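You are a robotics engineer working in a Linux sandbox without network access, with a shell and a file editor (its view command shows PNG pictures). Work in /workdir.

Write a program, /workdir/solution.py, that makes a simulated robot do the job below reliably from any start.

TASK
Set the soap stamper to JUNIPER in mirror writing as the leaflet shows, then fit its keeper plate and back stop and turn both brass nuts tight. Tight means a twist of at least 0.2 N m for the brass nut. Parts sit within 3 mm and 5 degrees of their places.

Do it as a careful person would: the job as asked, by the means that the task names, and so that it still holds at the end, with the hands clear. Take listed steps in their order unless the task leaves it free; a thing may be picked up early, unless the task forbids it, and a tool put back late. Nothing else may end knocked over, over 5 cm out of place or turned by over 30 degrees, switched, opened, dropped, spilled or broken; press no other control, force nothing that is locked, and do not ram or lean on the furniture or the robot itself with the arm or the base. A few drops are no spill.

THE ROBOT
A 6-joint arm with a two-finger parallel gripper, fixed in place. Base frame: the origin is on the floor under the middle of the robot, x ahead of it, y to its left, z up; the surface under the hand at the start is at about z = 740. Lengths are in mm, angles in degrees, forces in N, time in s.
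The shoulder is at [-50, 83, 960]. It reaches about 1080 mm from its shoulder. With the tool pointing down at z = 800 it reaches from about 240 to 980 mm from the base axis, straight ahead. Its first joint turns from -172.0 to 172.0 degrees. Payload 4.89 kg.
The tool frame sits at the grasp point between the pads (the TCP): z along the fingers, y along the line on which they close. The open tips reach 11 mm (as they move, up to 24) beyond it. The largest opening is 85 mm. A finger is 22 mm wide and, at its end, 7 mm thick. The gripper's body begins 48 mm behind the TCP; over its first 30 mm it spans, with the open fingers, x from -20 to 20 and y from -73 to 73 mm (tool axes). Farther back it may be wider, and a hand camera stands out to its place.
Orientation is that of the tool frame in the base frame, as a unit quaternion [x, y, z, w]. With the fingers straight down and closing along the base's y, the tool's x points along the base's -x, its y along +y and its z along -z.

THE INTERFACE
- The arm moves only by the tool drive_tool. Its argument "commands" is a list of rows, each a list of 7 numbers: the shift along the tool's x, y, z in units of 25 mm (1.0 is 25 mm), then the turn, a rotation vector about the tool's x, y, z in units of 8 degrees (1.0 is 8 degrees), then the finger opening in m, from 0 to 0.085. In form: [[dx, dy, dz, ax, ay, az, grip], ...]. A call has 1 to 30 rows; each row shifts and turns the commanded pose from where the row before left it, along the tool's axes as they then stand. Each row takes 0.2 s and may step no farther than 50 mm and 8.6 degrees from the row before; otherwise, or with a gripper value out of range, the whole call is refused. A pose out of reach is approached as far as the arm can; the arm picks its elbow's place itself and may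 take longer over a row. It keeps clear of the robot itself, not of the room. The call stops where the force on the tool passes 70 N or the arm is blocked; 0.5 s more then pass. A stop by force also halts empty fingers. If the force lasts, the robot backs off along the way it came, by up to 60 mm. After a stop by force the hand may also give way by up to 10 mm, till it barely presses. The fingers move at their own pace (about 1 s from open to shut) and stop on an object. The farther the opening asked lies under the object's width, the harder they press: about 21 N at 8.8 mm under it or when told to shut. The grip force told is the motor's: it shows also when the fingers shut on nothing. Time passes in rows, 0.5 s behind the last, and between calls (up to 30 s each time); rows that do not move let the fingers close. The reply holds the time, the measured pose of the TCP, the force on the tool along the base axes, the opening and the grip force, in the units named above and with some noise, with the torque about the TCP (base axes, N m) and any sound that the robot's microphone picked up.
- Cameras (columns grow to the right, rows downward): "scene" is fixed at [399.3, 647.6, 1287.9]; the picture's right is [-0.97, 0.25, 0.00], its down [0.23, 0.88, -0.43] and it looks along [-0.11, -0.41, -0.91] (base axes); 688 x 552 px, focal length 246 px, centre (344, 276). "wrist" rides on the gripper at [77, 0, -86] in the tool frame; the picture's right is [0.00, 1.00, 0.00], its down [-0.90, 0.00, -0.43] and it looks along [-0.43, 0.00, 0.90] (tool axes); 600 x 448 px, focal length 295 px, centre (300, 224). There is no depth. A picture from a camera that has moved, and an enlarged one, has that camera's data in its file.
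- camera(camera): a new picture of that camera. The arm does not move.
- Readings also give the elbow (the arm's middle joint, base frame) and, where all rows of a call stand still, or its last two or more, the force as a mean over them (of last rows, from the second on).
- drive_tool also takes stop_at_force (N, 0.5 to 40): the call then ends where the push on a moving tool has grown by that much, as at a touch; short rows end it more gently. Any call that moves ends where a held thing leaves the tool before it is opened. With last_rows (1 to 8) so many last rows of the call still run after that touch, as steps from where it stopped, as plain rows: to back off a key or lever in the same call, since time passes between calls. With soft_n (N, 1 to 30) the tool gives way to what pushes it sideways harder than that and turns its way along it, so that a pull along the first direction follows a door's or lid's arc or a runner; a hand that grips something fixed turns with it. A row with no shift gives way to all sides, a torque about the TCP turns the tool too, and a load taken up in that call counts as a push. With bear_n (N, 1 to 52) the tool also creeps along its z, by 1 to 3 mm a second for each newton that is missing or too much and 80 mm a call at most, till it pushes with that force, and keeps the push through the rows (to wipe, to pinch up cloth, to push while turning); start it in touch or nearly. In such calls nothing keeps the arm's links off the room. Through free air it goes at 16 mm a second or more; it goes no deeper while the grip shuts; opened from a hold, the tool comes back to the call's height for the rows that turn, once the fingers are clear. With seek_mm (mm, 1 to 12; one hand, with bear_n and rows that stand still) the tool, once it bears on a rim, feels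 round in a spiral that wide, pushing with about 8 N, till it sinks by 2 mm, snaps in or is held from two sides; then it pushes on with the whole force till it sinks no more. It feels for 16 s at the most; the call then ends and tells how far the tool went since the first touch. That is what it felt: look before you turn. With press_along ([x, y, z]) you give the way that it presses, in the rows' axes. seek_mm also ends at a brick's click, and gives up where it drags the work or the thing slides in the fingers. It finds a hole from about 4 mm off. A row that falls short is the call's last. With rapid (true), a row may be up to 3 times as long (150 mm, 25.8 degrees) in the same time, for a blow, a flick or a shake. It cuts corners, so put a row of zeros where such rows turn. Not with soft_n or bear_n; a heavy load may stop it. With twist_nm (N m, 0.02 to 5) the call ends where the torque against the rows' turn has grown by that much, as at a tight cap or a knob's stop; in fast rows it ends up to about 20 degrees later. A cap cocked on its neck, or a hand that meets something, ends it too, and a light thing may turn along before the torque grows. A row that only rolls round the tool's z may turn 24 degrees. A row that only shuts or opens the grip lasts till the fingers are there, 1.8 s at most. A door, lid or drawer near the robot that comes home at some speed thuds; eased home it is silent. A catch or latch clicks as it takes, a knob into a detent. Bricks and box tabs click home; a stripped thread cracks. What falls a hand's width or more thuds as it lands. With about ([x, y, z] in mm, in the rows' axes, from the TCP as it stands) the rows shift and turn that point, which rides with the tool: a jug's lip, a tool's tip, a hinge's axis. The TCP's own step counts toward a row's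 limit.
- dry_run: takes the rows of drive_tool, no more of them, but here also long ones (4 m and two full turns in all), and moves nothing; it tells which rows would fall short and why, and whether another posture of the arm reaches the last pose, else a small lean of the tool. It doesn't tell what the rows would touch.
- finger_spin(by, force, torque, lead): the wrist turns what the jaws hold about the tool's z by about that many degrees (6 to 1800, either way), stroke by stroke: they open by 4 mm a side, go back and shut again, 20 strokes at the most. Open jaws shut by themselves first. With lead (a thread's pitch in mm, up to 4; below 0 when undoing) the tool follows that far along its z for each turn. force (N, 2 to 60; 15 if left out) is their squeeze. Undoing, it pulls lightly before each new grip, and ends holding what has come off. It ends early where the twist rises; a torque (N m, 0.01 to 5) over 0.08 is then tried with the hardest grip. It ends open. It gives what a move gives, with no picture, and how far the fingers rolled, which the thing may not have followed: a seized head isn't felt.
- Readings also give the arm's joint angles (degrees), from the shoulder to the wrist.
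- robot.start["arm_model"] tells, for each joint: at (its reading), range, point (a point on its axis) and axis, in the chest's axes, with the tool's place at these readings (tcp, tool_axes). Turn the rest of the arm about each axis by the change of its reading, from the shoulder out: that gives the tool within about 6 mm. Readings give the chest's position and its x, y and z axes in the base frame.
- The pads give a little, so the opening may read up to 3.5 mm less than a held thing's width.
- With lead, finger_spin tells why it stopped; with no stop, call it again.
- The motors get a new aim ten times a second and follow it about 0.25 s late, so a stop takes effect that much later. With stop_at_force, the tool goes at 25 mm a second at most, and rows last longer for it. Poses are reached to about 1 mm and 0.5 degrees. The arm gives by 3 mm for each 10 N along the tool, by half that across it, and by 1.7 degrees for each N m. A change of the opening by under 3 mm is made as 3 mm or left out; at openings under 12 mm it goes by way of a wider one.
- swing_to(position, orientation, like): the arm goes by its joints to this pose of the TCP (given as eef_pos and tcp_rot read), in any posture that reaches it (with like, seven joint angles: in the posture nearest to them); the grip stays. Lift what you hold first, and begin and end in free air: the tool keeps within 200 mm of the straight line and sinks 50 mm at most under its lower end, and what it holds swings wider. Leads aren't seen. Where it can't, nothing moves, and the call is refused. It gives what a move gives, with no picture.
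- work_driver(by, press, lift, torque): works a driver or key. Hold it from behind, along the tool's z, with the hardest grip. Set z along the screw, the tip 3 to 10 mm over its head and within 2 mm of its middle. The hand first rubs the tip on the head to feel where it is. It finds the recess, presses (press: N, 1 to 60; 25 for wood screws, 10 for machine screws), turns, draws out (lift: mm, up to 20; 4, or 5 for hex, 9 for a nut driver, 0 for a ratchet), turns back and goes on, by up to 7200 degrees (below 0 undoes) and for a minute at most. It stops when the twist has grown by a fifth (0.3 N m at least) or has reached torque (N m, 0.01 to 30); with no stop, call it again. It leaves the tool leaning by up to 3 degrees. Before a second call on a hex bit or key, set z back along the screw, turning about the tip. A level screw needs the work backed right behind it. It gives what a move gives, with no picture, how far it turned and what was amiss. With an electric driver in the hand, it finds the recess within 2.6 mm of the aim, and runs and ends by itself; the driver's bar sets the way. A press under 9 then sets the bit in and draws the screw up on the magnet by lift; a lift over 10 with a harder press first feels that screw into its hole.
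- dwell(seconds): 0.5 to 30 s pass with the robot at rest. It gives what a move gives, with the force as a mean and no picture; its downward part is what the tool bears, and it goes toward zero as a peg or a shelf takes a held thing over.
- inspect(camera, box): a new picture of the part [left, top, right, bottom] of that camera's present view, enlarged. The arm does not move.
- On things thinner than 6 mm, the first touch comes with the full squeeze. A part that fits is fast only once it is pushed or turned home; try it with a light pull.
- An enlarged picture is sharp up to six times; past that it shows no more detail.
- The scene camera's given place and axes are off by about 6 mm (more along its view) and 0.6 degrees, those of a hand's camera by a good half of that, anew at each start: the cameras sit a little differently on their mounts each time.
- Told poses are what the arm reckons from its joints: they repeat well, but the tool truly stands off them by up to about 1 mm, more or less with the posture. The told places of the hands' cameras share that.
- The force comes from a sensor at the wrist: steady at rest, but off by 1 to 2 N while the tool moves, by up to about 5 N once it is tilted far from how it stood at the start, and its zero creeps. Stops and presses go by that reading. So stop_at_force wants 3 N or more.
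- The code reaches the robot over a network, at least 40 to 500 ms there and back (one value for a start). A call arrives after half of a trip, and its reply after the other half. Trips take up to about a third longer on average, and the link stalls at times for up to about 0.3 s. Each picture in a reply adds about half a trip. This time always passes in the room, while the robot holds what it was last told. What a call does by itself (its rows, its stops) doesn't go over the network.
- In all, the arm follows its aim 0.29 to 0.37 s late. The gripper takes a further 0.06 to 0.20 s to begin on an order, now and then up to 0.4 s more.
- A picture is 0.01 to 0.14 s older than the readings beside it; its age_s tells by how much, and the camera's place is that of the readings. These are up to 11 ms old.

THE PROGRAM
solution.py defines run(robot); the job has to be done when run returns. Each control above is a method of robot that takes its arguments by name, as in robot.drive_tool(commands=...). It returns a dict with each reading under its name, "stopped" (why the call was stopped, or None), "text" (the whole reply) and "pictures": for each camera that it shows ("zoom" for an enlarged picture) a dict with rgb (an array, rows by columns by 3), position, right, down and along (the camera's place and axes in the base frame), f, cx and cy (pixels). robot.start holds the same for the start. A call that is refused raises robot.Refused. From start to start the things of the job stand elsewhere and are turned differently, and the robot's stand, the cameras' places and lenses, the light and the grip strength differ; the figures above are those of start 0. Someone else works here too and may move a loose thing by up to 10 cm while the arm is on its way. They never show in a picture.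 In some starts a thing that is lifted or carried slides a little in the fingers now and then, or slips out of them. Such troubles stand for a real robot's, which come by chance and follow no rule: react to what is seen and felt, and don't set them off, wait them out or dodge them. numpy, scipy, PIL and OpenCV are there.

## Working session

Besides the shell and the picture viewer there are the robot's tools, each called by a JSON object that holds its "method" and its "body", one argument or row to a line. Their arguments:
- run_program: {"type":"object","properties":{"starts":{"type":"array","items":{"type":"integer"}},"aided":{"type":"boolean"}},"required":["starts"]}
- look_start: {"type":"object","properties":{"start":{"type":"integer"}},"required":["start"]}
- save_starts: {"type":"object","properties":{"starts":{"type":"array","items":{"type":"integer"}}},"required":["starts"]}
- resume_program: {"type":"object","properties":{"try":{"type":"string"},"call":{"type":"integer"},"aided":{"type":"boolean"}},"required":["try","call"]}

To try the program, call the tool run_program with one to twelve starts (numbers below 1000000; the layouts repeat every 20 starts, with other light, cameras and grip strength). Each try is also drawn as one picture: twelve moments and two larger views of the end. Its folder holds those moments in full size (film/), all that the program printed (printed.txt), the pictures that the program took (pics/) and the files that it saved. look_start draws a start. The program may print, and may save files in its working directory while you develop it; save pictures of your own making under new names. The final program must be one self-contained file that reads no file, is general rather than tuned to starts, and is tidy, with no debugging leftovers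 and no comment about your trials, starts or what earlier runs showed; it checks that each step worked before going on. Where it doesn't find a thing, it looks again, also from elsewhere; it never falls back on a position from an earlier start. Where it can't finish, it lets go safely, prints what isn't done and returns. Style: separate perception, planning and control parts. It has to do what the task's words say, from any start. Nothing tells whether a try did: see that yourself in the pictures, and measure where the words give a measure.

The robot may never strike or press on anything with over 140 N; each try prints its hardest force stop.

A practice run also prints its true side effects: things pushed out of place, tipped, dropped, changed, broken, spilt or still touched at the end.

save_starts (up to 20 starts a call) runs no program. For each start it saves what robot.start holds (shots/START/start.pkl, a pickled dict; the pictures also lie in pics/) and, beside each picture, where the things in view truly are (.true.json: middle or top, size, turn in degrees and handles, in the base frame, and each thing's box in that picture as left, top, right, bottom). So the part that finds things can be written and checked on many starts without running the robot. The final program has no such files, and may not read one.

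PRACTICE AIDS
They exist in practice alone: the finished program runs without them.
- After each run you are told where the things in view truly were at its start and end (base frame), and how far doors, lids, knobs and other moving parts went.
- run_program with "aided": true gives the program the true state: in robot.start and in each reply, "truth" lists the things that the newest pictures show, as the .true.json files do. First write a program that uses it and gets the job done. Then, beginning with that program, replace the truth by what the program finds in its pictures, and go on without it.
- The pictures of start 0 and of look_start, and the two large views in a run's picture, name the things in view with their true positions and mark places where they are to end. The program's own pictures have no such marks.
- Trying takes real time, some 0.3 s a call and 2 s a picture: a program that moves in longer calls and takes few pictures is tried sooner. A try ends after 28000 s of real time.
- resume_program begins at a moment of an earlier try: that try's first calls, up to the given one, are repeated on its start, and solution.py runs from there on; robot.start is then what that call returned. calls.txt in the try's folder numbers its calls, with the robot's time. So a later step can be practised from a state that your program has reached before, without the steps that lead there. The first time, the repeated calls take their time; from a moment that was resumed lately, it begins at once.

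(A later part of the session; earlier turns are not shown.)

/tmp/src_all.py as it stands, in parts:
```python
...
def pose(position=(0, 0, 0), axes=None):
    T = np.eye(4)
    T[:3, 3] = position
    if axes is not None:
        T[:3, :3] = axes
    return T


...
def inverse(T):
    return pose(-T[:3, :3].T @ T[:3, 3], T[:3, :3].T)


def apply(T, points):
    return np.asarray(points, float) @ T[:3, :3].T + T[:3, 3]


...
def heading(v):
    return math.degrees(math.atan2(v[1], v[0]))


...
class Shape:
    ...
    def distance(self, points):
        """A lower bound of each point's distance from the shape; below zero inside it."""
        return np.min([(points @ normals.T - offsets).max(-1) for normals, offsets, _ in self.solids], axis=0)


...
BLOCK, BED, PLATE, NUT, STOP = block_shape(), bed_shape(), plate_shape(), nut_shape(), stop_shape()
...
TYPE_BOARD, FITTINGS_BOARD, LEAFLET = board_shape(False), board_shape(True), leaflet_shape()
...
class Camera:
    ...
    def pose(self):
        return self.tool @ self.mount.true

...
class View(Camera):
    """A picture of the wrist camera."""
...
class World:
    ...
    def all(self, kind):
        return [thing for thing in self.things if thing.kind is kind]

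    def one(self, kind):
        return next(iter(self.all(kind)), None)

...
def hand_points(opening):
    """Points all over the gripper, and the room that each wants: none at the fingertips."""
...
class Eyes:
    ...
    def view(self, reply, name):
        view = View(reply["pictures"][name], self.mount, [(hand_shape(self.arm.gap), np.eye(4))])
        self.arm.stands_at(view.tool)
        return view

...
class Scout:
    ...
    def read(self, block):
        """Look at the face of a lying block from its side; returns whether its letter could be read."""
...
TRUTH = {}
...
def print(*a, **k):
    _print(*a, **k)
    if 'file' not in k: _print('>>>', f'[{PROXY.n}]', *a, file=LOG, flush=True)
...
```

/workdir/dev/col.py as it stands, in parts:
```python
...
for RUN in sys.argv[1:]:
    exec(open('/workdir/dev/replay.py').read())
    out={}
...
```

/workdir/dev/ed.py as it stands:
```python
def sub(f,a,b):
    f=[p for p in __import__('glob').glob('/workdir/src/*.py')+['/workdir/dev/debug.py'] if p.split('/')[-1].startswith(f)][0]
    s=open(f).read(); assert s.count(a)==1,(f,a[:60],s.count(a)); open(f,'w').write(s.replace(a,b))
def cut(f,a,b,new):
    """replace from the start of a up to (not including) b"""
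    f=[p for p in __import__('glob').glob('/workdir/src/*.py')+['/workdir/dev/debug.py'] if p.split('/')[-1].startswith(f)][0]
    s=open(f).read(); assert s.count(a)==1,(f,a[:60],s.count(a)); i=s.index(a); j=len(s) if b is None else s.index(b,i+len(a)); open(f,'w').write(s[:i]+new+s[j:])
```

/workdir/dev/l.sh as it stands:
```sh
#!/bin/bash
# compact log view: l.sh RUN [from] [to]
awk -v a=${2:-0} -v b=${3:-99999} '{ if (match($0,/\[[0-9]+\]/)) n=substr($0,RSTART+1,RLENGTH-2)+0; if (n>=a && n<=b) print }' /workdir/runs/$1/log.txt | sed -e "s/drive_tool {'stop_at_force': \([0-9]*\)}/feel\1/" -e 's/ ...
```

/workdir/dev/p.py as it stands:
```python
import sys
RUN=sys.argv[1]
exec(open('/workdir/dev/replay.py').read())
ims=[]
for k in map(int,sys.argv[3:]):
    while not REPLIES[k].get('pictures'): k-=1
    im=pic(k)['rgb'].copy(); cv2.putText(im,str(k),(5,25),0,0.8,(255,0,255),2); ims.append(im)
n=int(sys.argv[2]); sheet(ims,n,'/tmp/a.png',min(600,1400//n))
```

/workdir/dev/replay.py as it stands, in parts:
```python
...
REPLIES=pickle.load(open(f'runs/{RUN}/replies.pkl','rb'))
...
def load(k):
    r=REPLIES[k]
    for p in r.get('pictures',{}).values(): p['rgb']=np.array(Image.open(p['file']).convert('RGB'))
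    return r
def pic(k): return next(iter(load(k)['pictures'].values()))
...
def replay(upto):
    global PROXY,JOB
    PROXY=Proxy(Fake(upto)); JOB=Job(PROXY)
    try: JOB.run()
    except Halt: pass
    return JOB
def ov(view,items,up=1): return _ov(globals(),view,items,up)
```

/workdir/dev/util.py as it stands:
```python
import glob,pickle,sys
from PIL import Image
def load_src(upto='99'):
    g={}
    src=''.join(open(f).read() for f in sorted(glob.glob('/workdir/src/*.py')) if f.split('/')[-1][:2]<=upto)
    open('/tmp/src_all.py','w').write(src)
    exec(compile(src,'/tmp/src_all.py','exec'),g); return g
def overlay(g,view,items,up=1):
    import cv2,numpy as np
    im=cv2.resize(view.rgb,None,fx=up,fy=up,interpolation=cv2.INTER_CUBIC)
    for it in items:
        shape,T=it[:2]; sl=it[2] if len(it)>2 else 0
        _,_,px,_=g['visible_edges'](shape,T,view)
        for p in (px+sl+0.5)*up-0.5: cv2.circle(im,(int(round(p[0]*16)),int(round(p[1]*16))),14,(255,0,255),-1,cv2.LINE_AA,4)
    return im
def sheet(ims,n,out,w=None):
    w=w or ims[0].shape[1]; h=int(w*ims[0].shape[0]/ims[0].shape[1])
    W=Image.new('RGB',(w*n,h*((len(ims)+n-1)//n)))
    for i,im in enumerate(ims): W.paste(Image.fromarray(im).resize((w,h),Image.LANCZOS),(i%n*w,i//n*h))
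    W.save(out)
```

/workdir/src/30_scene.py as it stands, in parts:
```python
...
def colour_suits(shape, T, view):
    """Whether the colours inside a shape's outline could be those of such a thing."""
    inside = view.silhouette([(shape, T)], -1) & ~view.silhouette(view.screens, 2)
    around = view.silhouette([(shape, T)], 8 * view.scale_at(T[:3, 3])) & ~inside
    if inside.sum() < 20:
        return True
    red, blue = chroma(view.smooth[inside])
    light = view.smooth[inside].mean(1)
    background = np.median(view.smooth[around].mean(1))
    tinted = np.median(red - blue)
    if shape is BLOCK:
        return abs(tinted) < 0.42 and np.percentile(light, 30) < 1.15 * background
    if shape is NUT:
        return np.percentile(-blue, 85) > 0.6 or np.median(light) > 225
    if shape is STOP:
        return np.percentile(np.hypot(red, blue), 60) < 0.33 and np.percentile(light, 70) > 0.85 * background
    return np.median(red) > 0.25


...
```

```bash
cd /workdir && cat > /tmp/e.py <<'EOF'
exec(open('/workdir/dev/ed.py').read())
cut('30','    background = np.median(view.smooth[around]','    return np.median(red) > 0.25','''    contrast = light / np.median(view.smooth[around].mean(1))
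    if shape is BLOCK:      # grey and dark; the more the light tints it, the darker it must be
        return np.percentile(contrast, 30) + max(0, abs(np.median(red - blue)) - 0.3) < 1.15
    if shape is NUT:
        return np.percentile(-blue, 85) > 0.6 or np.median(light) > 225
    if shape is STOP:
        return np.percentile(contrast, 70) - 2 * max(0, np.percentile(np.hypot(red, blue), 60) - 0.25) > 0.85
''')
EOF
python /tmp/e.py; W=150 dev/l.sh 016_start44 50 130 | grep -v -e 'feel' | head -32; W=150 dev/l.sh 016_start52 40 100 | grep -v -e 'feel' | head -30;
```

```text
[50] glance block I [614.5 540. 762.2] tilt 0 s0.89 ~letter i d=[-0.45 0. -0.84] tilt 0 dyaw -179.6 sure
[51] glance block E [657.8 628.9 762.2] tilt 0 s0.86 ~letter e d=[-0.19 -0.08 -0.84] tilt 0 dyaw 0.6 sure
[52] glance block R [614.2 495.1 762.1] tilt 0 s0.69 ~letter r d=[-0.76 1.08 -0.86] tilt 0 dyaw 6.7 
[53] glance block T [684.6 539.9 762.2] tilt 0 s0.88 ~letter t d=[-0.44 -0.13 -0.78] tilt 0 dyaw 0.2 sure
[54] glance block N [565.4 513.3 753.2] tilt 0 s0.80 ~letter n d=[-0.64 0.3 -0.84] tilt 0 dyaw 179.4 sure
[55] glance block [682.5 682.9 746.5] tilt 90 s0.88 ~letter p d=[ 0.49 -0.11 -0.54] tilt 90 dyaw -173.9 
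[57] glance block [559.7 476.5 746.5] tilt 90 s0.78 ~letter j d=[-0.27 -0.47 -0.54] tilt 90 dyaw -158.5 
[62] examine [682. 683. 746.] -> block [682. 683. 746.5] tilt 90 s0.81 ~letter p d=[-0.01 0.05 -0.49] tilt 90 dyaw -157.7
[66] examine [560. 477. 746.] -> block [560.1 476.2 746.6] tilt 90 s0.86 ~letter j d=[ 0.08 -0.82 -0.39] tilt 90 dyaw 105.4
[70] examine [614. 495. 762.] -> block R [614.2 494. 762.3] tilt 0 s0.87 ~letter r d=[-0.79 0.02 -0.71] tilt 0 dyaw 0.3
[70] look_over [639. 620. 744.] ()
[77] leaflet [940.5 334.2 839.3] tilt 62 s0.95 ~soap stam d=[ 40.47 -1.77 -33.71] tilt 0 dyaw 0.3 sure
[77] bed [648.2 208.7 761.7] tilt 0 s0.00 ~stamp bed d=[-0.75 -0.34 -0.35] tilt 0 dyaw -0.6 
[77] keeper plate [614.4 15.5 763.5] tilt 0 s0.84 ~keeper pl d=[-0.57 -0.52 -0.5 ] tilt 0 dyaw -179.7 sure
[77] type board [649.1 540. 744.2] tilt 0 s0.96 ~type boar d=[-0.94 0.02 0.23] tilt 0 dyaw -0.1 sure
[77] fittings board [654.2 13.5 750.2] tilt 0 s0.70 ~fittings d=[-0.76 -0.52 0.17] tilt 0 dyaw 0.1 sure
[77] dismissed 13
[79] read block J [559.9 476.1 746.8] tilt 90 s0.86 ~letter j d=[-0.06 -0.87 -0.2 ] tilt 90 dyaw 39.0
>>> [79] Mishap: the block J cannot be reached
[84] examine [560. 476. 747.] -> block [560.1 476.1 746.6] tilt 90 s0.85 ~letter j d=[ 0.13 -0.91 -0.42] tilt 90 dyaw 123.0
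[86] read block J [559.5 476.8 746.8] tilt 90 s0.85 ~letter j d=[-0.46 -0.19 -0.24] tilt 90 dyaw 108.6
>>> [86] Mishap: the block J cannot be reached
[91] examine [560. 477. 747.] -> block [559.9 476.3 746.6] tilt 90 s0.86 ~letter j d=[-0.06 -0.66 -0.38] tilt 90 dyaw 103.9
[93] read block J [560.1 476.3 746.8] tilt 90 s0.86 ~letter j d=[ 0.12 -0.71 -0.17] tilt 90 dyaw 26.8
>>> [93] Mishap: the block J cannot be reached
[98] examine [560. 476. 747.] -> block [560. 476.1 746.6] tilt 90 s0.85 ~letter j d=[ 0.04 -0.94 -0.38] tilt 90 dyaw 109.0
[100] read block J [560.4 476.2 746.8] tilt 90 s0.85 ~letter j d=[ 0.37 -0.82 -0.17] tilt 90 dyaw 16.2
>>> [100] Mishap: the block J cannot be reached
[105] examine [560. 476. 747.] -> block [560.1 476.2 746.6] tilt 90 s0.86 ~letter j d=[ 0.08 -0.76 -0.4 ] tilt 90 dyaw 108.5
[107] read block J [560.3 476. 746.8] tilt 90 s0.86 ~letter j d=[ 0.29 -0.97 -0.19] tilt 90 dyaw 49.0
>>> [107] Mishap: the block J cannot be reached
[112] examine [560. 476. 747.] -> block [560.1 476.3 746.6] tilt 90 s0.85 ~letter j d=[ 0.12 -0.73 -0.42] tilt 90 dyaw 96.5
[41] examine [751. -26. 755.] -> back stop [750.7 -25.4 754.7] tilt 90 s0.91 ~back stop d=[-0.34 -0.45 -1.33] tilt 90 dyaw 179.2
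[45] examine [653. 55. 755.] -> None
[49] examine [653. 55. 755.] -> None
[49] look_over [690. 129. 750.] ()
[52] look_over [690. 509. 744.] ()
[55] glance block A [664.8 497.2 762. ] tilt 0 s0.91 ~letter a d=[-0.24 -0.79 -1.05] tilt 0 dyaw -0.1 sure
[56] glance block R [674.6 670.6 762. ] tilt 0 s0.87 ~letter r d=[ 0.57 -0.4 -1. ] tilt 0 dyaw -0.6 sure
[57] glance block P [611.9 719.9 753. ] tilt 0 s0.85 ~letter p d=[ 0.91 -0.13 -1.01] tilt 0 dyaw 0.3 sure
[58] glance block L [665.4 635.5 762. ] tilt 0 s0.88 ~letter l d=[ 0.44 -0.5 -1.04] tilt 0 dyaw -0.5 sure
[59] glance block E [688.2 573.3 762. ] tilt 0 s0.86 ~letter e d=[ 0.23 -0.7 -1.02] tilt 0 dyaw -0.3 sure
[60] glance block T [735.4 589.1 762. ] tilt 0 s0.87 ~letter t d=[ 0.39 -0.85 -1. ] tilt 0 dyaw 0.1 sure
[61] glance block N [734.9 497.3 762. ] tilt 0 s0.83 ~letter n d=[-0.06 -0.75 -1.02] tilt 0 dyaw 180.0 sure
[62] glance block I [730.5 673.1 762. ] tilt 0 s0.88 ~letter i d=[ 0.48 -0.87 -1.04] tilt 0 dyaw 179.7 sure
[63] glance block [716.6 734.8 746.3] tilt 90 s0.86 ~letter u d=[ 0.57 -1.2 -0.74] tilt 90 dyaw 155.1 
[65] glance block [606.8 553.9 746.3] tilt 90 s0.86 ~letter j d=[-0.21 -0.1 -0.74] tilt 90 dyaw 167.1 
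[70] examine [607. 554. 746.] -> block [606.9 553.6 746.4] tilt 90 s0.79 ~letter j d=[-0.05 -0.39 -0.59] tilt 90 dyaw -168.6
[74] examine [717. 735. 746.] -> block [715.4 735.1 746.3] tilt 90 s0.85 ~letter u d=[-0.62 -0.94 -0.74] tilt 90 dyaw 119.3
[74] look_over [690. 669. 744.] ()
[80] leaflet [981.8 239.7 839.1] tilt 62 s0.95 ~soap stam d=[ 40.8 -3.32 -33.93] tilt 0 dyaw 0.0 sure
[80] bed [603. 278.4 761.4] tilt 0 s0.00 ~stamp bed d=[ 0.03 -0.6 -0.55] tilt 0 dyaw -0.0 
[80] keeper plate [659.9 49.3 763.3] tilt 0 s0.84 ~keeper pl d=[-0.08 -0.72 -0.74] tilt 0 dyaw 179.7 sure
[80] fittings board [699.6 49.1 749.9] tilt 0 s0.71 ~fittings d=[-0.44 -0.94 -0.14] tilt 0 dyaw -0.3 sure
[80] type board [700.3 588.8 743.9] tilt 0 s0.93 ~type boar d=[ 0.27 -1.17 -0.08] tilt 0 dyaw 179.8 sure
[80] dismissed 12
[82] read block [715.4 735.1 746.3] tilt 90 s0.85 ~letter u d=[-0.62 -0.94 -0.74] tilt 90 dyaw 119.3
>>> [82] Mishap: the block cannot be reached
[87] examine [715. 735. 746.] -> block [715.4 735. 746.3] tilt 90 s0.84 ~letter u d=[-0.58 -0.98 -0.72] tilt 90 dyaw 115.6
[89] read block [715.4 735. 746.3] tilt 90 s0.84 ~letter u d=[-0.58 -0.98 -0.72] tilt 90 dyaw 115.6
>>> [89] Mishap: the block cannot be reached
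[94] examine [715. 735. 746.] -> block [715.4 735. 746.2] tilt 90 s0.85 ~letter u d=[-0.6 -0.98 -0.77] tilt 90 dyaw 118.1
```

```bash
cd /workdir && python dev/p.py 016_start44 3 57 64 79 && cp /tmp/a.png /tmp/b.png && python dev/p.py 016_start52 3 54 63 82 && python - <<'EOF'
from PIL import Image
a,b=Image.open('/tmp/b.png'),Image.open('/tmp/a.png')
c=Image.new('RGB',(a.width,a.height+b.height)); c.paste(a,(0,0)); c.paste(b,(0,a.height)); c.save('/tmp/a.png')
EOF
```

```text
(no output)
```

View /tmp/a.png

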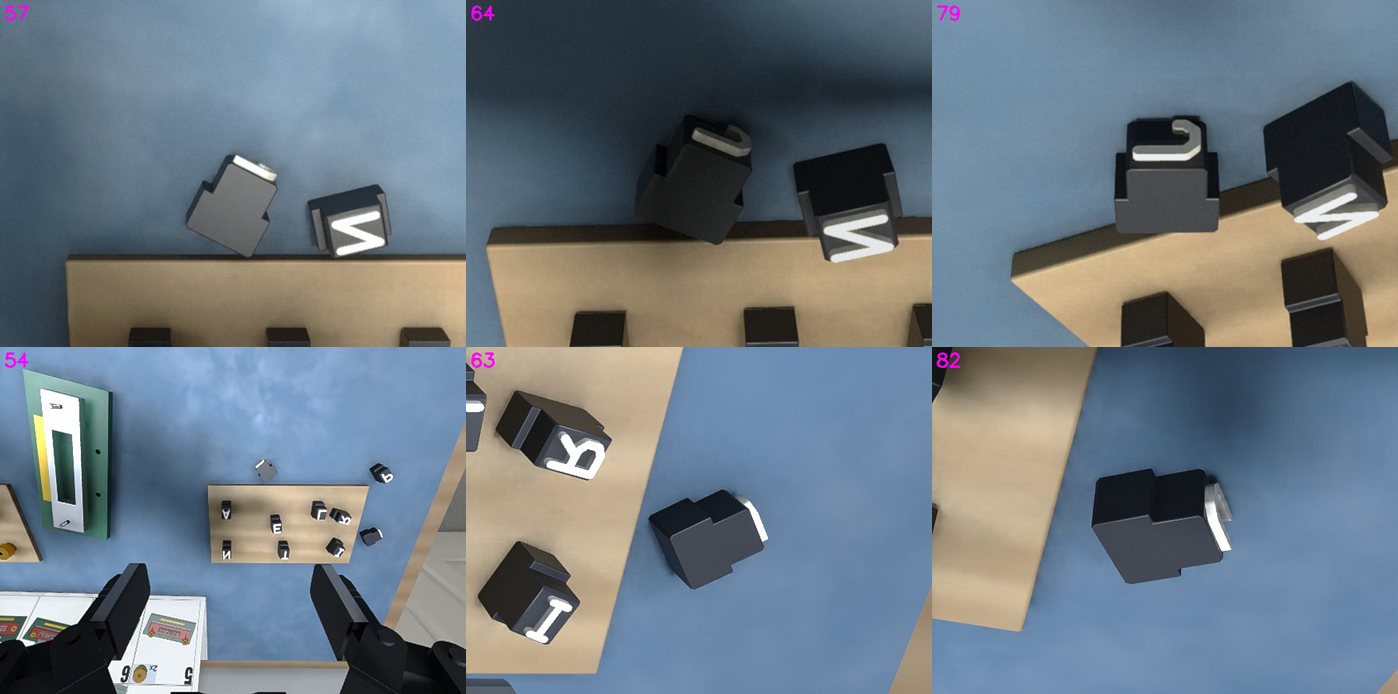

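```bash
cd /workdir && n=$(grep -n 'not on its stud' runs/016_start47/log.txt | head -1 | cut -d: -f1); sed -n "$((n-22)),$((n+22))p" runs/016_start47/log.txt | sed -e 's/  */ /g' -e "s/drive_tool {'stop_at_force': \([0-9]*\)}/feel\1/" | grep -v 'feel7 stop= ' | cut -c1-210; grep -n 'passed\|70 N' runs/016_start47/log.txt | cut -c1-200 | head
```

```text
[444] finger_spin {'by': 1080, 'lead': 1.0, 'torque': 0.32, 'force': 45} stop= F=[0.1, -0.4, 0.4] Tz=0.01 p=[678.5, 288.3, 807.0] gap=39.7
[444] fingers rolled: 822.0 | strokes: 7
[447] bed True [703.27 213.1 739.77] 108.25 s0.72
[448] nut height 0.3 nut [678.2 289. 783.6] tilt 0 s0.84 ~brass nut d=[ 0.18 -0.03 0.56] tilt 0 dyaw 113.1
[450] bed True [703.1 212.78 740.05] 108.16 s0.91
[451] nut height 0.5 nut [678.1 288.7 784. ] tilt 0 s0.83 ~brass nut d=[ 0.12 -0.31 0.96] tilt 0 dyaw 113.0
[455] finger_spin {'by': 1080, 'lead': 1.0, 'torque': 0.32, 'force': 45} stop= F=[0.2, -0.8, 0.8] Tz=0.02 p=[677.9, 288.6, 806.8] gap=39.7
[455] fingers rolled: 701.0 | strokes: 6
[458] bed True [703.16 212.33 739.75] 108.10 s0.70
[459] nut height 0.1 nut [678.3 288.2 783.1] tilt 0 s0.77 ~brass nut d=[ 0.29 -0.76 0.12] tilt 0 dyaw 113.9
[461] bed True [703.1 212.8 740.21] 108.11 s0.91
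[462] nut height 0.7 nut [678.3 288.4 784. ] tilt 0 s0.67 ~brass nut d=[ 0.29 -0.64 1.04] tilt 0 dyaw 114.0
[466] finger_spin {'by': 1080, 'lead': 1.0, 'torque': 0.32, 'force': 45} stop= F=[0.1, -0.1, 1.2] Tz=0.0 p=[678.2, 288.8, 807.4] gap=39.7
[466] fingers rolled: 822.0 | strokes: 7
[469] bed True [703.33 212.93 739.75] 108.12 s0.76
[470] lose nut [678.7 287.8 780.9] tilt 0 s0.46 ~brass nut d=[ 0.72 -1.23 -2.06] tilt 0 dyaw 115.1
>>> [470] Mishap: the nut is not on its stud
[471] look_over [679. 288. 740.] (180, 1)
[474] glance nut [678.6 289. 782.8] tilt 0 s0.81 ~brass nut d=[ 0.65 -0.01 -0.17] tilt 0 dyaw -87.2 sure
[474] TAKE nut [678.6 289. 782.8] tilt 0 s0.81 ~brass nut d=[ 0.65 -0.01 -0.17] tilt 0 dyaw -87.2 lean 0 w25.4 o41.4 cpu 51
[476] track nut [678.3 288.8 782.9] tilt 0 s0.82 ~brass nut d=[ 0.32 -0.22 -0.12] tilt 0 dyaw -83.3 
[481] load [-0.35 -0.15 -0.02] [-0. -0.2 -0. ] s0.87 d=[ 0.56 -0.35 0.11] tilt 0 dyaw -83.5
[482] drive_tool {} stop=row 3: the held thing left the too F=[0.3, -0.2, 0.8] Tz=0.02 p=[678.5, 288.5, 824.9] gap=13.6
>>> [482] Mishap: the nut slipped from the fingers
[482] lose nut [678.8 288.5 801.5] tilt 0 s0.87 ~brass nut d=[ 1.77 -0.52 18.49] tilt 0 dyaw -83.5
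[483] look_over [679. 288. 740.] (180, 1)
[486] glance nut [677.9 288.9 782.8] tilt 0 s0.84 ~brass nut d=[ 0.86 -0.14 -0.17] tilt 0 dyaw -94.8 sure
[486] TAKE nut [677.9 288.9 782.8] tilt 0 s0.84 ~brass nut d=[ 0.86 -0.14 -0.17] tilt 0 dyaw -94.8 lean 0 w25.4 o41.4 cpu 52
[488] track nut [678. 288.7 782.9] tilt 0 s0.81 ~brass nut d=[ 1.04 -0.29 -0.12] tilt 0 dyaw -95.6 
[493] load [-0.24 -0.13 -0.01] [-0. -0. 0.] s0.84 d=[ 1.09 -0.46 -0.03] tilt 0 dyaw -95.3
[494] drive_tool {} stop=row 3: the held thing left the too F=[0.0, -0.3, 0.5] Tz=-0.01 p=[678.3, 289.5, 824.7] gap=12.8
>>> [494] Mishap: the nut slipped from the fingers
[494] lose nut [678.7 289.2 801.1] tilt 0 s0.84 ~brass nut d=[ 1.74 1.24 18.1 ] tilt 0 dyaw -95.3
[495] look_over [679. 289. 740.] (180, 1)
[498] glance nut [677.1 288.7 782.8] tilt 0 s0.84 ~brass nut d=[ 0.08 0.74 -0.17] tilt 0 dyaw -81.9 sure
```

```bash
cd /workdir && for r in 41 42 46 47 48 49 54 56; do echo "== $r"; grep -A1 -h "finger_spin.*0.32" runs/016_start$r/log.txt | grep -v '^--' | paste - - | sed -e "s/finger_spin {[^}]*}//" -e 's/F=\[[^]]*\]//' -e 's/p=\[[^]]*\]//' -e 's/  */ /g' | cut -c1-150; done; python - <<'EOF'
import pickle
R=pickle.load(open('/workdir/runs/016_start47/replies.pkl','rb'))
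for k in range(400,470):
    r=R[k]
    if 'fingers rolled' in r: print(k, r['t'], R[k-1].get('t'), r['gripper_force'], r['text'][-300:].replace('\n',' | ')[-120:])
print([ (k,r['stopped']) for k,r in enumerate(R) if r.get('stopped') and k>440 and 'left the' not in r['stopped']])
print(max(r.get('gripper_force',0) for r in R))
EOF
```

```text
== 41
[374] stop=t the wrist rose to the torque ask Tz=-0.04 gap=38.9	[374] fingers rolled: 475.0 | strokes: 5 | stopped: the twist at the wrist rose to the
[385] stop=t the wrist rose to the torque ask Tz=-0.02 gap=38.9	[385] fingers rolled: 465.0 | strokes: 5 | stopped: the twist at the wrist rose to the
== 42
[432] stop=t the wrist rose to the torque ask Tz=-0.01 gap=39.2	[432] fingers rolled: 480.0 | strokes: 5 | stopped: the twist at the wrist rose to the
[443] stop=t the wrist rose to the torque ask Tz=0.01 gap=39.6	[443] fingers rolled: 467.0 | strokes: 5 | stopped: the twist at the wrist rose to the 
== 46
[371] stop= Tz=-0.01 gap=38.7	[371] fingers rolled: 891.0 | strokes: 8
[382] stop=t the wrist rose to the torque ask Tz=-0.01 gap=38.7	[382] fingers rolled: 204.0 | strokes: 4 | stopped: the twist at the wrist rose to the
[393] stop= Tz=-0.02 gap=39.5	[393] fingers rolled: 880.0 | strokes: 6
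[404] stop=t the wrist rose to the torque ask Tz=0.01 gap=38.7	[404] fingers rolled: 8.0 | strokes: 2 | stopped: the twist at the wrist rose to the to
== 47
[356] stop= Tz=0.01 gap=39.2	[356] fingers rolled: 880.0 | strokes: 6
[367] stop= Tz=0.0 gap=39.2	[367] fingers rolled: 880.0 | strokes: 6
[378] stop= Tz=0.03 gap=39.2	[378] fingers rolled: 880.0 | strokes: 7
[389] stop= Tz=0.02 gap=39.2	[389] fingers rolled: 880.0 | strokes: 7
[400] stop= Tz=0.02 gap=39.2	[400] fingers rolled: 881.0 | strokes: 7
[411] stop= Tz=0.02 gap=38.7	[411] fingers rolled: 881.0 | strokes: 7
[422] stop= Tz=0.03 gap=38.7	[422] fingers rolled: 881.0 | strokes: 7
[433] stop= Tz=0.02 gap=38.7	[433] fingers rolled: 880.0 | strokes: 6
[444] stop= Tz=0.01 gap=39.7	[444] fingers rolled: 822.0 | strokes: 7
[455] stop= Tz=0.02 gap=39.7	[455] fingers rolled: 701.0 | strokes: 6
[466] stop= Tz=0.0 gap=39.7	[466] fingers rolled: 822.0 | strokes: 7
== 48
[454] stop=t the wrist rose to the torque ask Tz=0.02 gap=39.2	[454] fingers rolled: 473.0 | strokes: 5 | stopped: the twist at the wrist rose to the 
[465] stop=t the wrist rose to the torque ask Tz=0.01 gap=39.6	[465] fingers rolled: 467.0 | strokes: 5 | stopped: the twist at the wrist rose to the 
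== 49
[480] stop=t the wrist rose to the torque ask Tz=-0.03 gap=39.6	[480] fingers rolled: 462.0 | strokes: 5 | stopped: the twist at the wrist rose to the
[491] stop=t the wrist rose to the torque ask Tz=-0.01 gap=39.6	[491] fingers rolled: 549.0 | strokes: 6 | stopped: the twist at the wrist rose to the
== 54
[382] stop=t the wrist rose to the torque ask Tz=-0.01 gap=39.6	[382] fingers rolled: 588.0 | strokes: 8 | stopped: the twist at the wrist rose to the
[393] stop=t the wrist rose to the torque ask Tz=0.02 gap=39.6	[393] fingers rolled: 581.0 | strokes: 8 | stopped: the twist at the wrist rose to the 
== 56
[412] stop= Tz=-0.01 gap=39.6	[412] fingers rolled: 842.0 | strokes: 7
[423] stop=t the wrist rose to the torque ask Tz=0.02 gap=38.9	[423] fingers rolled: 273.0 | strokes: 4 | stopped: the twist at the wrist rose to the 
[434] stop= Tz=-0.01 gap=39.6	[434] fingers rolled: 1060.0 | strokes: 7
[445] stop= Tz=-0.02 gap=39.6	[445] fingers rolled: 880.0 | strokes: 6
[456] stop= Tz=-0.02 gap=39.6	[456] fingers rolled: 880.0 | strokes: 6
[467] stop= Tz=-0.01 gap=39.6	[467] fingers rolled: 880.0 | strokes: 6
[478] stop= Tz=0.02 gap=39.6	[478] fingers rolled: 880.0 | strokes: 7
[489] stop= Tz=0.0 gap=39.6	[489] fingers rolled: 823.0 | strokes: 8
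[500] stop= Tz=-0.01 gap=39.6	[500] fingers rolled: 760.0 | strokes: 8
[511] stop=t the wrist rose to the torque ask Tz=0.01 gap=40.0	[511] fingers rolled: 441.0 | strokes: 7 | stopped: the twist at the wrist rose to the 
400 1194.8 1125.9 0.0 -0.1, 0.1, 959.9] | chest axes: [[1.0, 0.0, 0.0], [0.0, 1.0, 0.0], [0.0, 0.0, 1.0]] | fingers rolled: 881.0 | strokes: 7
411 1280.7 1209.2 0.0 -0.1, 0.1, 959.9] | chest axes: [[1.0, 0.0, 0.0], [0.0, 1.0, 0.0], [0.0, 0.0, 1.0]] | fingers rolled: 881.0 | strokes: 7
422 1366.4 1295.2 0.0 -0.1, 0.1, 959.9] | chest axes: [[1.0, 0.0, 0.0], [0.0, 1.0, 0.0], [0.0, 0.0, 1.0]] | fingers rolled: 881.0 | strokes: 7
433 1446.8 1380.7 0.1 -0.1, 0.1, 959.9] | chest axes: [[1.0, 0.0, 0.0], [0.0, 1.0, 0.0], [0.0, 0.0, 1.0]] | fingers rolled: 880.0 | strokes: 6
444 1536.2 1461.3 0.0 -0.1, 0.1, 959.9] | chest axes: [[1.0, 0.0, 0.0], [0.0, 1.0, 0.0], [0.0, 0.0, 1.0]] | fingers rolled: 822.0 | strokes: 7
455 1608.9 1547.8 0.0 -0.1, 0.1, 959.9] | chest axes: [[1.0, 0.0, 0.0], [0.0, 1.0, 0.0], [0.0, 0.0, 1.0]] | fingers rolled: 701.0 | strokes: 6
466 1699.2 1623.8 0.1 -0.1, 0.1, 959.9] | chest axes: [[1.0, 0.0, 0.0], [0.0, 1.0, 0.0], [0.0, 0.0, 1.0]] | fingers rolled: 822.0 | strokes: 7
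[(628, 'stopped in row 3: the force on the tool passed its limit at 70 N (the readings are from after the stop); the commanded pose is now the measured one')]
21.7
```

```bash
cd /workdir && sed -n 350,358p runs/016_start47/calls.txt | cut -c1-150; python - <<'EOF'
import pickle
R=pickle.load(open('/workdir/runs/016_start47/replies.pkl','rb'))
print([t for t in R[360]['truth'] if 'nut' in t['name']][:1], R[355]['joint angles'], R[0]['arm_model']['range'])
EOF
cat > solution.py <<'EOF'
import numpy as np
def run(robot):
    def show(tag,r): print(tag, r['t'], 'T',r['wrist_torque'],'F',r['force'],'gap',r['finger_gap'],r['gripper_force'],'j6',r['joint angles'][-1], (r['stopped'] or '')[:90], r.get('fingers rolled',''))
    show('start',robot.start)
    r=robot.finger_spin(by=1080,lead=1.0,torque=0.08); show('spin',r)
    r=robot.finger_spin(by=1080,lead=1.0,torque=0.08); show('spin',r)
    r=robot.drive_tool(commands=[[0,0,0,0,0,-3,0.04]]*2+[[0,0,0,0,0,0,0.04]]*3); show('back',r)
    r=robot.drive_tool(commands=[[0,0,0,0,0,0,0.0]]*4); show('shut',r)
    for k in range(16):
        r=robot.drive_tool(commands=[[0,0,0,0,0,0.75,0.0]]+[[0,0,0,0,0,0,0.0]]*3); print(k, r['wrist_torque'][2], r['finger_gap'], r['joint angles'][-1], r['force'], end=' | ')
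    r=robot.dwell(seconds=3); show('dwell',r)
    r=robot.drive_tool(commands=[[0,0,0,0,0,0,0.04]]*3); show('open',r)
    r=robot.drive_tool(commands=[[0,0,0,0,0,-3,0.04]]*3+[[0,0,0,0,0,0,0.04]]*3); show('back',r)
    r=robot.drive_tool(commands=[[0,0,0,0,0,0,0.0]]*4); show('shut',r)
    for k in range(3):
        r=robot.drive_tool(commands=[[0,0,0,0,0,0.25,0.0]]*12,twist_nm=0.24); show('twist',r)
EOF
```

```text
350 801.1 s drive_tool
351 801.3 s camera
352 801.6 s inspect
353 802.8 s drive_tool
354 804.7 s drive_tool
355 806.5 s drive_tool
356 866.3 s finger_spin
357 867.5 s drive_tool
358 869.2 s drive_tool
[{'name': 'brass nut', 'centre': [678.0, 289.0, 783.0], 'size': [26.0, 26.0, 19.0], 'yaw': 104.0, 'tilt': 0, 'foot_top_z': [774.0, 793.0]}] [13.7, 38.1, 0.0, 90.2, 128.2, 90.0, -11.6] [[-170.0, 170.0], [-95.0, 112.0], [0.0, 0.0], [2.0, 164.0], [-66.0, 273.0], [-170.0, 170.0], [-175.0, 175.0]]
```

{"method": "resume_program", "body": {
  "try": "016_start47",
  "call": 355
}}

```text
start 47: the program ran to its end; ended at 902 s after 27 calls; force stops 0; side effects: stamp nut0 is still touched; picture: runs/017_start47/film.png
truly, at the start (base frame, mm): stamp bed middle [703.0, 213.0, 762.0], turned 108.0 degrees; letter i block middle [716.0, 415.0, 763.0], turned 34.0 degrees; keeper plate middle [660.0, -50.0, 764.0], turned -90.0 degrees; back stop middle [709.0, -42.0, 774.0], turned -90.0 degrees; brass nut middle [740.0, 47.0, 758.0], turned 90.0 degrees; brass nut middle [641.0, -189.0, 749.0], turned -94.0 degrees; face cloth middle [661.0, -357.0, 760.0], its own corners [[681.0, -283.0, 745.0], [605.0, -346.0, 743.0], [639.0, -500.0, 743.0], [757.0, -296.0, 745.0]], 35% lying open; fittings board middle [700.0, -50.0, 750.0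], turned -90.0 degrees
truly, at the end (base frame, mm): stamp bed middle [703.0, 213.0, 762.0], turned 108.0 degrees; letter j block middle [690.0, 253.0, 768.0], turned 108.0 degrees; letter u block middle [694.0, 240.0, 768.0], turned 108.0 degrees; letter n block middle [699.0, 227.0, 768.0], turned -72.0 degrees; letter i block middle [703.0, 213.0, 768.0], turned -72.0 degrees; letter p block middle [707.0, 200.0, 768.0], turned 108.0 degrees; letter e block middle [712.0, 187.0, 768.0], turned 108.0 degrees; letter r block middle [716.0, 172.0, 768.0], turned 108.0 degrees; keeper plate middle [703.0, 213.0, 771.0], turned -72.0 degrees; back stop middle [668.0, 201.0, 769.0], turned 108.0 degrees; brass nut middle [678.0, 289.0, 783.0], turned 105.0 degrees; brass nut middle [728.0, 137.0, 785.0], turned -53.0 degrees; letter a block middle [665.0, 398.0, 763.0], turned -90.0 degrees; type board middle [700.0, 490.0, 744.0], turned -90.0 degrees; soap stamper leaflet middle [930.0, 201.0, 873.0], turned -81.0 degrees; fittings board middle [700.0, -50.0, 750.0], turned -90.0 degrees
start 806.5 T [0.04, 0.07, 0.03] F [0.5, -0.4, 1.5] gap 41.3 0.0 j6 -11.6  
spin 845.7 T [-0.14, 0.01, 0.03] F [0.1, 0.8, 1.1] gap 39.7 0.1 j6 33.2 the twist at the wrist rose to the torque asked for 442.0
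spin 858.0 T [-0.05, 0.04, 0.0] F [0.1, 0.3, 0.9] gap 38.7 0.0 j6 33.2 the twist at the wrist rose to the torque asked for 0.0
back 859.9 T [-0.08, 0.02, 0.02] F [0.1, 0.4, 1.0] gap 38.7 0.1 j6 -14.5  
shut 861.9 T [-0.15, 0.01, 0.09] F [-0.1, 1.2, 1.2] gap 25.9 20.6 j6 -14.5  
0 0.18 25.9 -9.0 [0.1, -0.9, 0.8] | 1 0.08 25.9 -2.8 [0.7, 0.6, 0.7] | 2 0.02 25.6 3.2 [-0.3, 0.0, 0.5] | 3 0.17 25.3 9.3 [-0.1, 0.1, 0.9] | 4 0.18 25.3 15.0 [-0.7, -0.5, 1.8] | 5 0.2 25.6 20.9 [1.0, 0.4, 0.6] | 6 0.08 25.9 27.0 [0.5, -0.8, 1.0] | 7 0.09 25.6 33.3 [-0.3, -0.2, 0.8] | 8 0.05 25.3 39.4 [0.5, -0.7, 0.9] | 9 0.17 25.3 44.9 [-0.5, -0.4, 1.0] | 10 0.14 25.6 50.9 [-0.7, -0.6, 1.2] | 11 0.2 25.9 57.1 [0.4, 0.1, 0.8] | 12 0.09 25.9 63.4 [0.7, -0.2, 0.8] | 13 0.01 25.6 69.3 [1.0, 0.2, 0.3] | 14 0.21 25.3 75.0 [0.7, 0.1, 1.1] | 15 0.19 25.6 81.0 [-0.3, 0.2, 1.5] | dwell 891.9 T [-0.1, 0.16, 0.1] F [-0.6, 0.2, 2.2] gap 25.6 21.0 j6 81.1  
open 893.7 T [-0.08, 0.08, 0.03] F [0.7, 0.5, 1.0] gap 40.0 0.0 j6 81.4  
back 895.7 T [-0.1, -0.02, 0.01] F [-0.2, 0.6, 0.8] gap 40.0 0.0 j6 9.4  
shut 897.8 T [-0.14, -0.05, 0.01] F [-0.2, 0.3, 0.1] gap 25.6 21.0 j6 9.5  
twist 899.4 T [0.02, 0.05, -0.09] F [0.3, -0.1, 0.8] gap 25.3 20.6 j6 15.1 stopped in row 5: the torque grew by the amount asked; the commanded pose is now the measu 
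twist 900.6 T [0.02, -0.06, -0.03] F [-0.5, -0.1, 0.6] gap 25.3 20.5 j6 15.9 stopped in row 3: the torque grew by the amount asked; the commanded pose is now the measu 
twist 901.7 T [-0.04, 0.04, -0.03] F [0.3, 0.3, 0.5] gap 25.3 19.9 j6 16.9 stopped in row 3: the torque grew by the amount asked; the commanded pose is now the measu
```

```bash
cd /workdir && sed -n 420,424p runs/016_start56/calls.txt | cut -c1-50; grep -n "finger_spin" runs/016_start56/calls.txt | tr '\n' ' '; cat > solution.py <<'EOF'
import numpy as np
def run(robot):
    p0=np.array(robot.start['eef_pos'])
    def yaw():
        T=[t for t in robot.camera(camera='wrist')['truth'] if 'nut' in t['name']]
        return min(T,key=lambda t:np.linalg.norm(t['centre']-p0))['yaw'] if T else None
    def spin(by,t,**k):
        r=robot.finger_spin(by=by,lead=1.0,torque=t,**k); print('spin',by,t,k,(r['stopped'] or '')[:70],r['fingers rolled'],r['strokes'],'yaw',yaw()); return r
    spin(1080,0.08); spin(90,0.15); spin(90,0.2); spin(90,0.23); spin(90,0.23,force=45); spin(90,0.26); r=spin(90,0.29)
    for step in (0.25,1,3):
      for th in (0.22,0.26,0.3,0.34):
        back=np.clip((r['joint angles'][-1]+20)/8/4,-3,3)
        robot.drive_tool(commands=[[0,0,0,0,0,0,0.04]]*2)
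        robot.drive_tool(commands=[[0,0,0,0,0,-back,0.04]]*4+[[0,0,0,0,0,0,0.04]]*2)
        a=robot.drive_tool(commands=[[0,0,0,0,0,0,0.0]]*3)
        r=robot.drive_tool(commands=[[0,0,0,0,0,step,0.0]]*int(6/step),twist_nm=th)
        print(f"{step*8}/{th}: {a['wrist_torque'][2]} {'STOP' if r['stopped'] else 'slip'} {r['joint angles'][-1]-a['joint angles'][-1]:.0f} {r['wrist_torque'][2]}",end=' | ')
        if not r['stopped']: break
      robot.drive_tool(commands=[[0,0,0,0,0,0,0.04]]*2)
      print('yaw',yaw())
EOF
```

```text
420 870.4 s drive_tool
421 872.1 s drive_tool
422 873.8 s drive_tool
423 903.8 s finger_spin
424 904.9 s drive_tool
357:357 566.8 s finger_spin 358:358 617.0 s finger_spin 379:379 706.0 s finger_spin 380:380 756.7 s finger_spin 412:412 863.7 s finger_spin 423:423 903.8 s finger_spin 434:434 984.6 s finger_spin 445:445 1061.5 s finger_spin 456:456 1139.1 s finger_spin 467:467 1216.1 s finger_spin 478:478 1296.3 s finger_spin 489:489 1383.0 s finger_spin 500:500 1454.4 s finger_spin 511:511 1521.6 s finger_spin 
```

{"method": "resume_program", "body": {
  "try": "016_start47",
  "call": 355,
  "aided": true
}}

```text
start 47: the program ran to its end; ended at 1045 s after 60 calls; force stops 0; side effects: none; picture: runs/018_start47/film.png
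truly, at the start (base frame, mm): stamp bed middle [703.0, 213.0, 762.0], turned 108.0 degrees; letter i block middle [716.0, 415.0, 763.0], turned 34.0 degrees; keeper plate middle [660.0, -50.0, 764.0], turned -90.0 degrees; back stop middle [709.0, -42.0, 774.0], turned -90.0 degrees; brass nut middle [740.0, 47.0, 758.0], turned 90.0 degrees; brass nut middle [641.0, -189.0, 749.0], turned -94.0 degrees; face cloth middle [661.0, -357.0, 760.0], its own corners [[681.0, -283.0, 745.0], [605.0, -346.0, 743.0], [639.0, -500.0, 743.0], [757.0, -296.0, 745.0]], 35% lying open; fittings board middle [700.0, -50.0, 750.0], turned -90.0 degrees
truly, at the end (base frame, mm): stamp bed middle [703.0, 213.0, 762.0], turned 108.0 degrees; letter j block middle [690.0, 253.0, 768.0], turned 108.0 degrees; letter u block middle [694.0, 240.0, 768.0], turned 108.0 degrees; letter n block middle [699.0, 227.0, 768.0], turned -72.0 degrees; letter i block middle [703.0, 213.0, 768.0], turned -72.0 degrees; letter p block middle [707.0, 200.0, 768.0], turned 108.0 degrees; letter r block middle [716.0, 172.0, 768.0], turned 108.0 degrees; keeper plate middle [703.0, 213.0, 771.0], turned -72.0 degrees; back stop middle [668.0, 201.0, 769.0], turned 108.0 degrees; brass nut middle [678.0, 289.0, 783.0], turned 103.0 degrees; brass nut middle [728.0, 137.0, 785.0], turned -53.0 degrees; letter a block middle [665.0, 398.0, 763.0], turned -90.0 degrees; type board middle [700.0, 490.0, 744.0], turned -90.0 degrees; letter t block middle [735.0, 490.0, 763.0], turned -90.0 degrees; soap stamper leaflet middle [930.0, 201.0, 873.0], turned -81.0 degrees; fittings board middle [700.0, -50.0, 750.0], turned -90.0 degrees
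spin 1080 0.08 {} the twist at the wrist rose to the torque asked for 442.0 5 yaw 115.0
spin 90 0.15 {} the twist at the wrist rose to the torque asked for 0.0 2 yaw 107.0
spin 90 0.2 {} the twist at the wrist rose to the torque asked for 0.0 2 yaw 106.0
spin 90 0.23 {}  90.0 4 yaw 106.0
spin 90 0.23 {'force': 45} the twist at the wrist rose to the torque asked for 41.0 2 yaw 105.0
spin 90 0.26 {}  90.0 3 yaw 105.0
spin 90 0.29 {}  90.0 2 yaw 104.0
2.0/0.22: -0.04 STOP 5 -0.12 | 2.0/0.26: 0.0 STOP 6 -0.1 | 2.0/0.3: 0.04 STOP 7 -0.04 | 2.0/0.34: -0.05 slip 48 0.21 | yaw 103.0
8/0.22: -0.07 STOP 7 -0.02 | 8/0.26: 0.02 STOP 9 -0.02 | 8/0.3: 0.03 slip 48 0.21 | yaw 103.0
24/0.22: 0.01 STOP 17 -0.05 | 24/0.26: -0.05 STOP 46 -0.08 | 24/0.3: -0.05 slip 47 0.21 | yaw 103.0
```

```bash
cd /workdir && W=170 dev/l.sh 016_start47 615 631 | tail -12; echo; W=150 dev/l.sh 016_start41 | grep -B7 -A5 'Mishap' | head -36
```

```text
>>> [615] Mishap: the nut slipped from the fingers
[615] lose nut [670.7 286.9 803. ] tilt 0 s0.91 ~brass nut d=[ 0.7 -0.09 20.01] tilt 0 dyaw -80.5
[616] look_over [671. 287. 740.] (180, 1)
[620] glance nut [670.6 287.7 782.8] tilt 0 s0.83 ~brass nut d=[ 0.56 0.74 -0.17] tilt 0 dyaw -83.4 sure
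[620] TAKE nut [670.6 287.7 782.8] tilt 0 s0.83 ~brass nut d=[ 0.56 0.74 -0.17] tilt 0 dyaw -83.4 lean 0 w25.4 o41.4 cpu 63
[622] track nut [670.6 287.5 782.9] tilt 0 s0.82 ~brass nut d=[ 0.61 0.47 -0.11] tilt 0 dyaw 80.0 
[627] load [-0.31 -0.19 -0.01] [ 0. -0.2 -0. ] s0.84 d=[0.75 0.24 0.05] tilt 0 dyaw 80.0
[628] drive_tool {} stop=row 3: the force on the tool passe F=[1.1, -0.1, 1.0] gap=13.1
>>> [628] Mishap: the nut slipped from the fingers
[628] lose nut [670.9 287. 793.6] tilt 0 s0.84 ~brass nut d=[ 1.94 -0.02 10.6 ] tilt 0 dyaw 79.0
>>> [630] Not done: the right nut is not in place; the right nut is not tight; the left nut is not tight
[630] end; cpu 64

[276] at [ 0.14 -0.45 28.21] r[-0.2 0.3 0.1]
[279] bed True [554.19 161.57 739.76] -121.88 s0.90
[280] track keeper plate [554.2 162.5 770.8] tilt 0 s0.81 ~keeper pl d=[ 0.2 0.49 -0.24] tilt 0 dyaw -179.7 [-0.78 -0.48 28.01] r[ 0. -0. 0.2]
[280] TAKE nut [ 595.1 -232.6 749.2] tilt 0 s0.87 ~brass nut d=[0.07 0.39 0.25] tilt 0 dyaw 66.0 lean 12 w25.4 o32.4 cpu 41
[283] track nut [ 595.4 -232.8 749.3] tilt 0 s0.85 ~brass nut d=[0.39 0.22 0.29] tilt 0 dyaw 58.3 
[286] feel7 stop=row 5F=[-0.6, 0.0, 1.9] gap=32.4
[287] lose nut [ 595.4 -232.8 749.3] tilt 0 s0.85 ~brass nut d=[0.39 0.22 0.29] tilt 0 dyaw 58.3
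>>> [287] Mishap: the fingers met something at the nut
[288] TAKE nut [ 618.1 -174.8 758.2] tilt 0 s0.83 ~brass nut d=[0.07 0.23 0.24] tilt 0 dyaw 142.1 lean 0 w25.4 o41.4 cpu 41
[290] lose nut [ 618.1 -174.8 758.2] tilt 0 s0.03 ~brass nut d=[0.07 0.23 0.24] tilt 0 dyaw 172.1
>>> [290] Mishap: the nut is not where it was
[291] look_over [ 618. -175. 740.] (180, 1)
[295] glance nut [ 589.3 -126.1 758.3] tilt 0 s0.92 ~brass nut d=[ 0.27 -0.11 0.25] tilt 0 dyaw 144.0 sure
[295] TAKE nut [ 589.3 -126.1 758.3] tilt 0 s0.92 ~brass nut d=[ 0.27 -0.11 0.25] tilt 0 dyaw 144.0 lean 0 w25.4 o41.4 cpu 43
[297] track nut [ 589.3 -126. 758.3] tilt 0 s0.86 ~brass nut d=[ 0.33 -0.02 0.29] tilt 0 dyaw 150.8 
[302] load [ 0.06 0.25 -0. ] [-0. -0.2 0. ] s0.86 d=[0.26 0.07 0.61] tilt 0 dyaw 150.5
```

```bash
cd /workdir && W=150 dev/l.sh 016_start49 | grep -B4 -A0 'Mishap' | head -20; echo; W=150 dev/l.sh 016_start56 | grep -B5 -A1 'met something'; W=130 dev/l.sh 016_start56 | grep -e 'track block.*r\[' -e 'no room' -e 'row doubt' | sed -e 's/~.*dyaw//' | head -14
```

```text
[381] TAKE nut [ 602.8 -180. 749.2] tilt 0 s0.83 ~brass nut d=[-0.24 0.01 -0.84] tilt 3 dyaw -55.9 lean 6 w25.4 o32.4 cpu 56
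[383] track nut [ 602.8 -179.9 749.2] tilt 0 s0.77 ~brass nut d=[-0.19 0.07 -0.8 ] tilt 3 dyaw -57.3 
[386] feel7 stop=row 6F=[0.2, -0.1, 2.1] gap=32.4
[387] lose nut [ 602.8 -179.9 749.2] tilt 0 s0.77 ~brass nut d=[-0.19 0.07 -0.8 ] tilt 3 dyaw -57.3
>>> [387] Mishap: the fingers met something at the nut
--
[395] TAKE nut [ 602.7 -179.7 749.2] tilt 0 s0.82 ~brass nut d=[-0.26 0.35 -0.84] tilt 3 dyaw -58.0 lean 18 w25.4 o32.4 cpu 60
[397] track nut [ 602.7 -179.7 749.2] tilt 0 s0.77 ~brass nut d=[-0.28 0.3 -0.82] tilt 3 dyaw -58.0 
[400] feel7 stop=row 6F=[0.4, -0.8, 2.1] gap=32.9
[401] lose nut [ 602.7 -179.7 749.2] tilt 0 s0.77 ~brass nut d=[-0.28 0.3 -0.82] tilt 3 dyaw -58.0
>>> [401] Mishap: the fingers met something at the nut
--
[405] TAKE nut [ 602.8 -179.8 749.2] tilt 0 s0.81 ~brass nut d=[-0.18 0.16 -0.84] tilt 3 dyaw -58.3 lean 18 w25.4 o32.4 cpu 61
[407] track nut [ 603.2 -179.5 749.2] tilt 0 s0.76 ~brass nut d=[ 0.2 0.51 -0.82] tilt 3 dyaw -58.3 
[410] feel7 stop=row 5F=[0.8, -0.9, 1.9] gap=31.9
[411] lose nut [ 603.2 -179.5 749.2] tilt 0 s0.76 ~brass nut d=[ 0.2 0.51 -0.82] tilt 3 dyaw -58.3
>>> [411] Mishap: the fingers met something at the nut

[71] dismissed 11
[71] TAKE block J [650. 478. 761.8] tilt 0 s0.87 ~letter j d=[-0.01 -0.98 -1.25] tilt 0 dyaw -0.7 lean 0 w18.0 o34.0 cpu 32
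[73] track block J [649.4 477.5 761.9] tilt 0 s0.88 ~letter j d=[-0.65 -1.5 -1.15] tilt 0 dyaw -0.1 
[76] feel7 stop=row 5F=[-0.1, 0.5, 0.3] gap=33.7
[77] lose block J [649.4 477.5 761.9] tilt 0 s0.88 ~letter j d=[-32.65 1.5 -1.15] tilt 0 dyaw -4.1
>>> [77] Mishap: the fingers met something at the block J
[81] read block P [626.8 629.6 751.4] tilt 106 s0.84 ~letter p d=[-0.22 -0.36 -0.63] tilt 106 dyaw 0.7
[107] track block J [551.9 128.8 767.3] tilt 0 s0.82  0.2 [42.24 0.44 14.07] r[ 0. -0. 
[130] track block U [556.4 142.1 767.2] tilt 0 s0.90  -0.5 [28.29 -0.42 14.06] r[-0. -0.
[153] track block N [562.1 155.3 767.2] tilt 0 s0.87  -0.3 [13.91 -0.13 14.05] r[0. 0. 1
[176] track block I [566.9 168. 767.4] tilt 0 s0.89  0.6 [ 0.33 -0.13 14.07] r[ 0. 0. -
[230] track block P [572.2 181.5 767.4] tilt 0 s0.90  0.2 [-14.38 -0.01 14.06] r[0. 0. 
[255] track block E [577.5 195.2 767.4] tilt 0 s0.87  -0.8 [-29.24 -0.08 14.03] r[0. 0. 
>>> [255] Mishap: the row leaves no room for the last block
[279] track block E [577.5 193.9 767.5] tilt 0 s0.87  0.5 [-27.82 0.41 14.07] r[ 0. 0. 
[315] track block R [582.1 207.9 767.4] tilt 0 s0.87  0.4 [-42.67 -0.45 14.03] r[ 0. 0. 
[318] row doubtful [] [ 42.76 28.52 14.63 0.52 -13.35 -27.68 -42.43]
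```

```bash
cd /workdir && cat > /tmp/t.py <<'EOF'
import sys
ims=[]
for RUN,k,s in (('016_start41',283,286),('016_start49',383,386),('016_start49',397,400)):
    OLD=True; exec(open('/workdir/dev/replay.py').read())
    J=replay(s-1); w=J.world
    nut=min(w.all(NUT),key=lambda t:np.linalg.norm(t.middle-J.arm.pose[:3,3]))
    r=REPLIES[s]; T=pose(r['eef_pos'],Rotation.from_quat(r['tcp_rot']).as_matrix())
    pts,_=hand_points(32); P=apply(T,pts)
    _print(RUN,'stop',r['stopped'][:100],'tool in nut',(inverse(nut.pose)@T)[:3,3],'lowest',P[:,2].min()-w.table)
    for t in w.things:
        d=t.kind.distance(apply(inverse(t.pose),P)); 
        if d.min()<6: _print('  ',t.name,d.min().round(2),pts[d.argmin()],apply(inverse(t.pose),P[d.argmin()]))
    _print([ (t['name'],t['centre'],t.get('yaw')) for t in TRUTH.values() if 'fitt' in t['name']], w.one(FITTINGS_BOARD).middle, heading(w.one(FITTINGS_BOARD).pose[:3,0]))
    v=View(pic(k),J.eyes.mount); ims.append(ov(v,[(t.shape,t.pose) for t in (nut,w.one(FITTINGS_BOARD))]))
sheet(ims,3,'/tmp/a.png',470)
EOF
python /tmp/t.py 2>&1 | grep -v Mishap
```

```text
016_start41 stop stopped in row 5: the force on the tool changed by as much as was asked; the commanded pose now lies tool in nut [ 0.55  4.26 34.21] lowest 8.933272087167097
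   fittings board 0.08 [-11.    16.    23.55] [119.21 -17.12   8.88]
   nut 2.74 [ 0.   16.   19.75] [-15.44   0.06  14.9 ]
[('fittings board', [600.0, -100.0, 750.0], -90.0)] [600.09 -99.93 750.18] -90.00449923958003
016_start49 stop stopped in row 6: the force on the tool changed by as much as was asked; the commanded pose now lies tool in nut [ 0.4   2.26 33.69] lowest 9.134246079248783
   fittings board 0.43 [-11.    23.5   23.55] [119.16 -18.48   9.23]
   nut 2.86 [ 0.   16.   23.55] [-15.55  -0.21  10.24]
[('fittings board', [600.0, -50.0, 750.0], -90.0)] [598.78 -49.15 749.91] -90.04950261846754
016_start49 stop stopped in row 6: the force on the tool changed by as much as was asked; the commanded pose now lies tool in nut [ 0.75  6.35 34.62] lowest 8.805969613217144
   fittings board 0.23 [-11.    19.75  23.55] [119.83 -14.5    9.03]
   nut 2.64 [ 0.   16.   19.75] [-15.31   0.39  15.84]
[('fittings board', [600.0, -50.0, 750.0], -90.0)] [598.78 -49.15 749.91] -90.04950261846754
```

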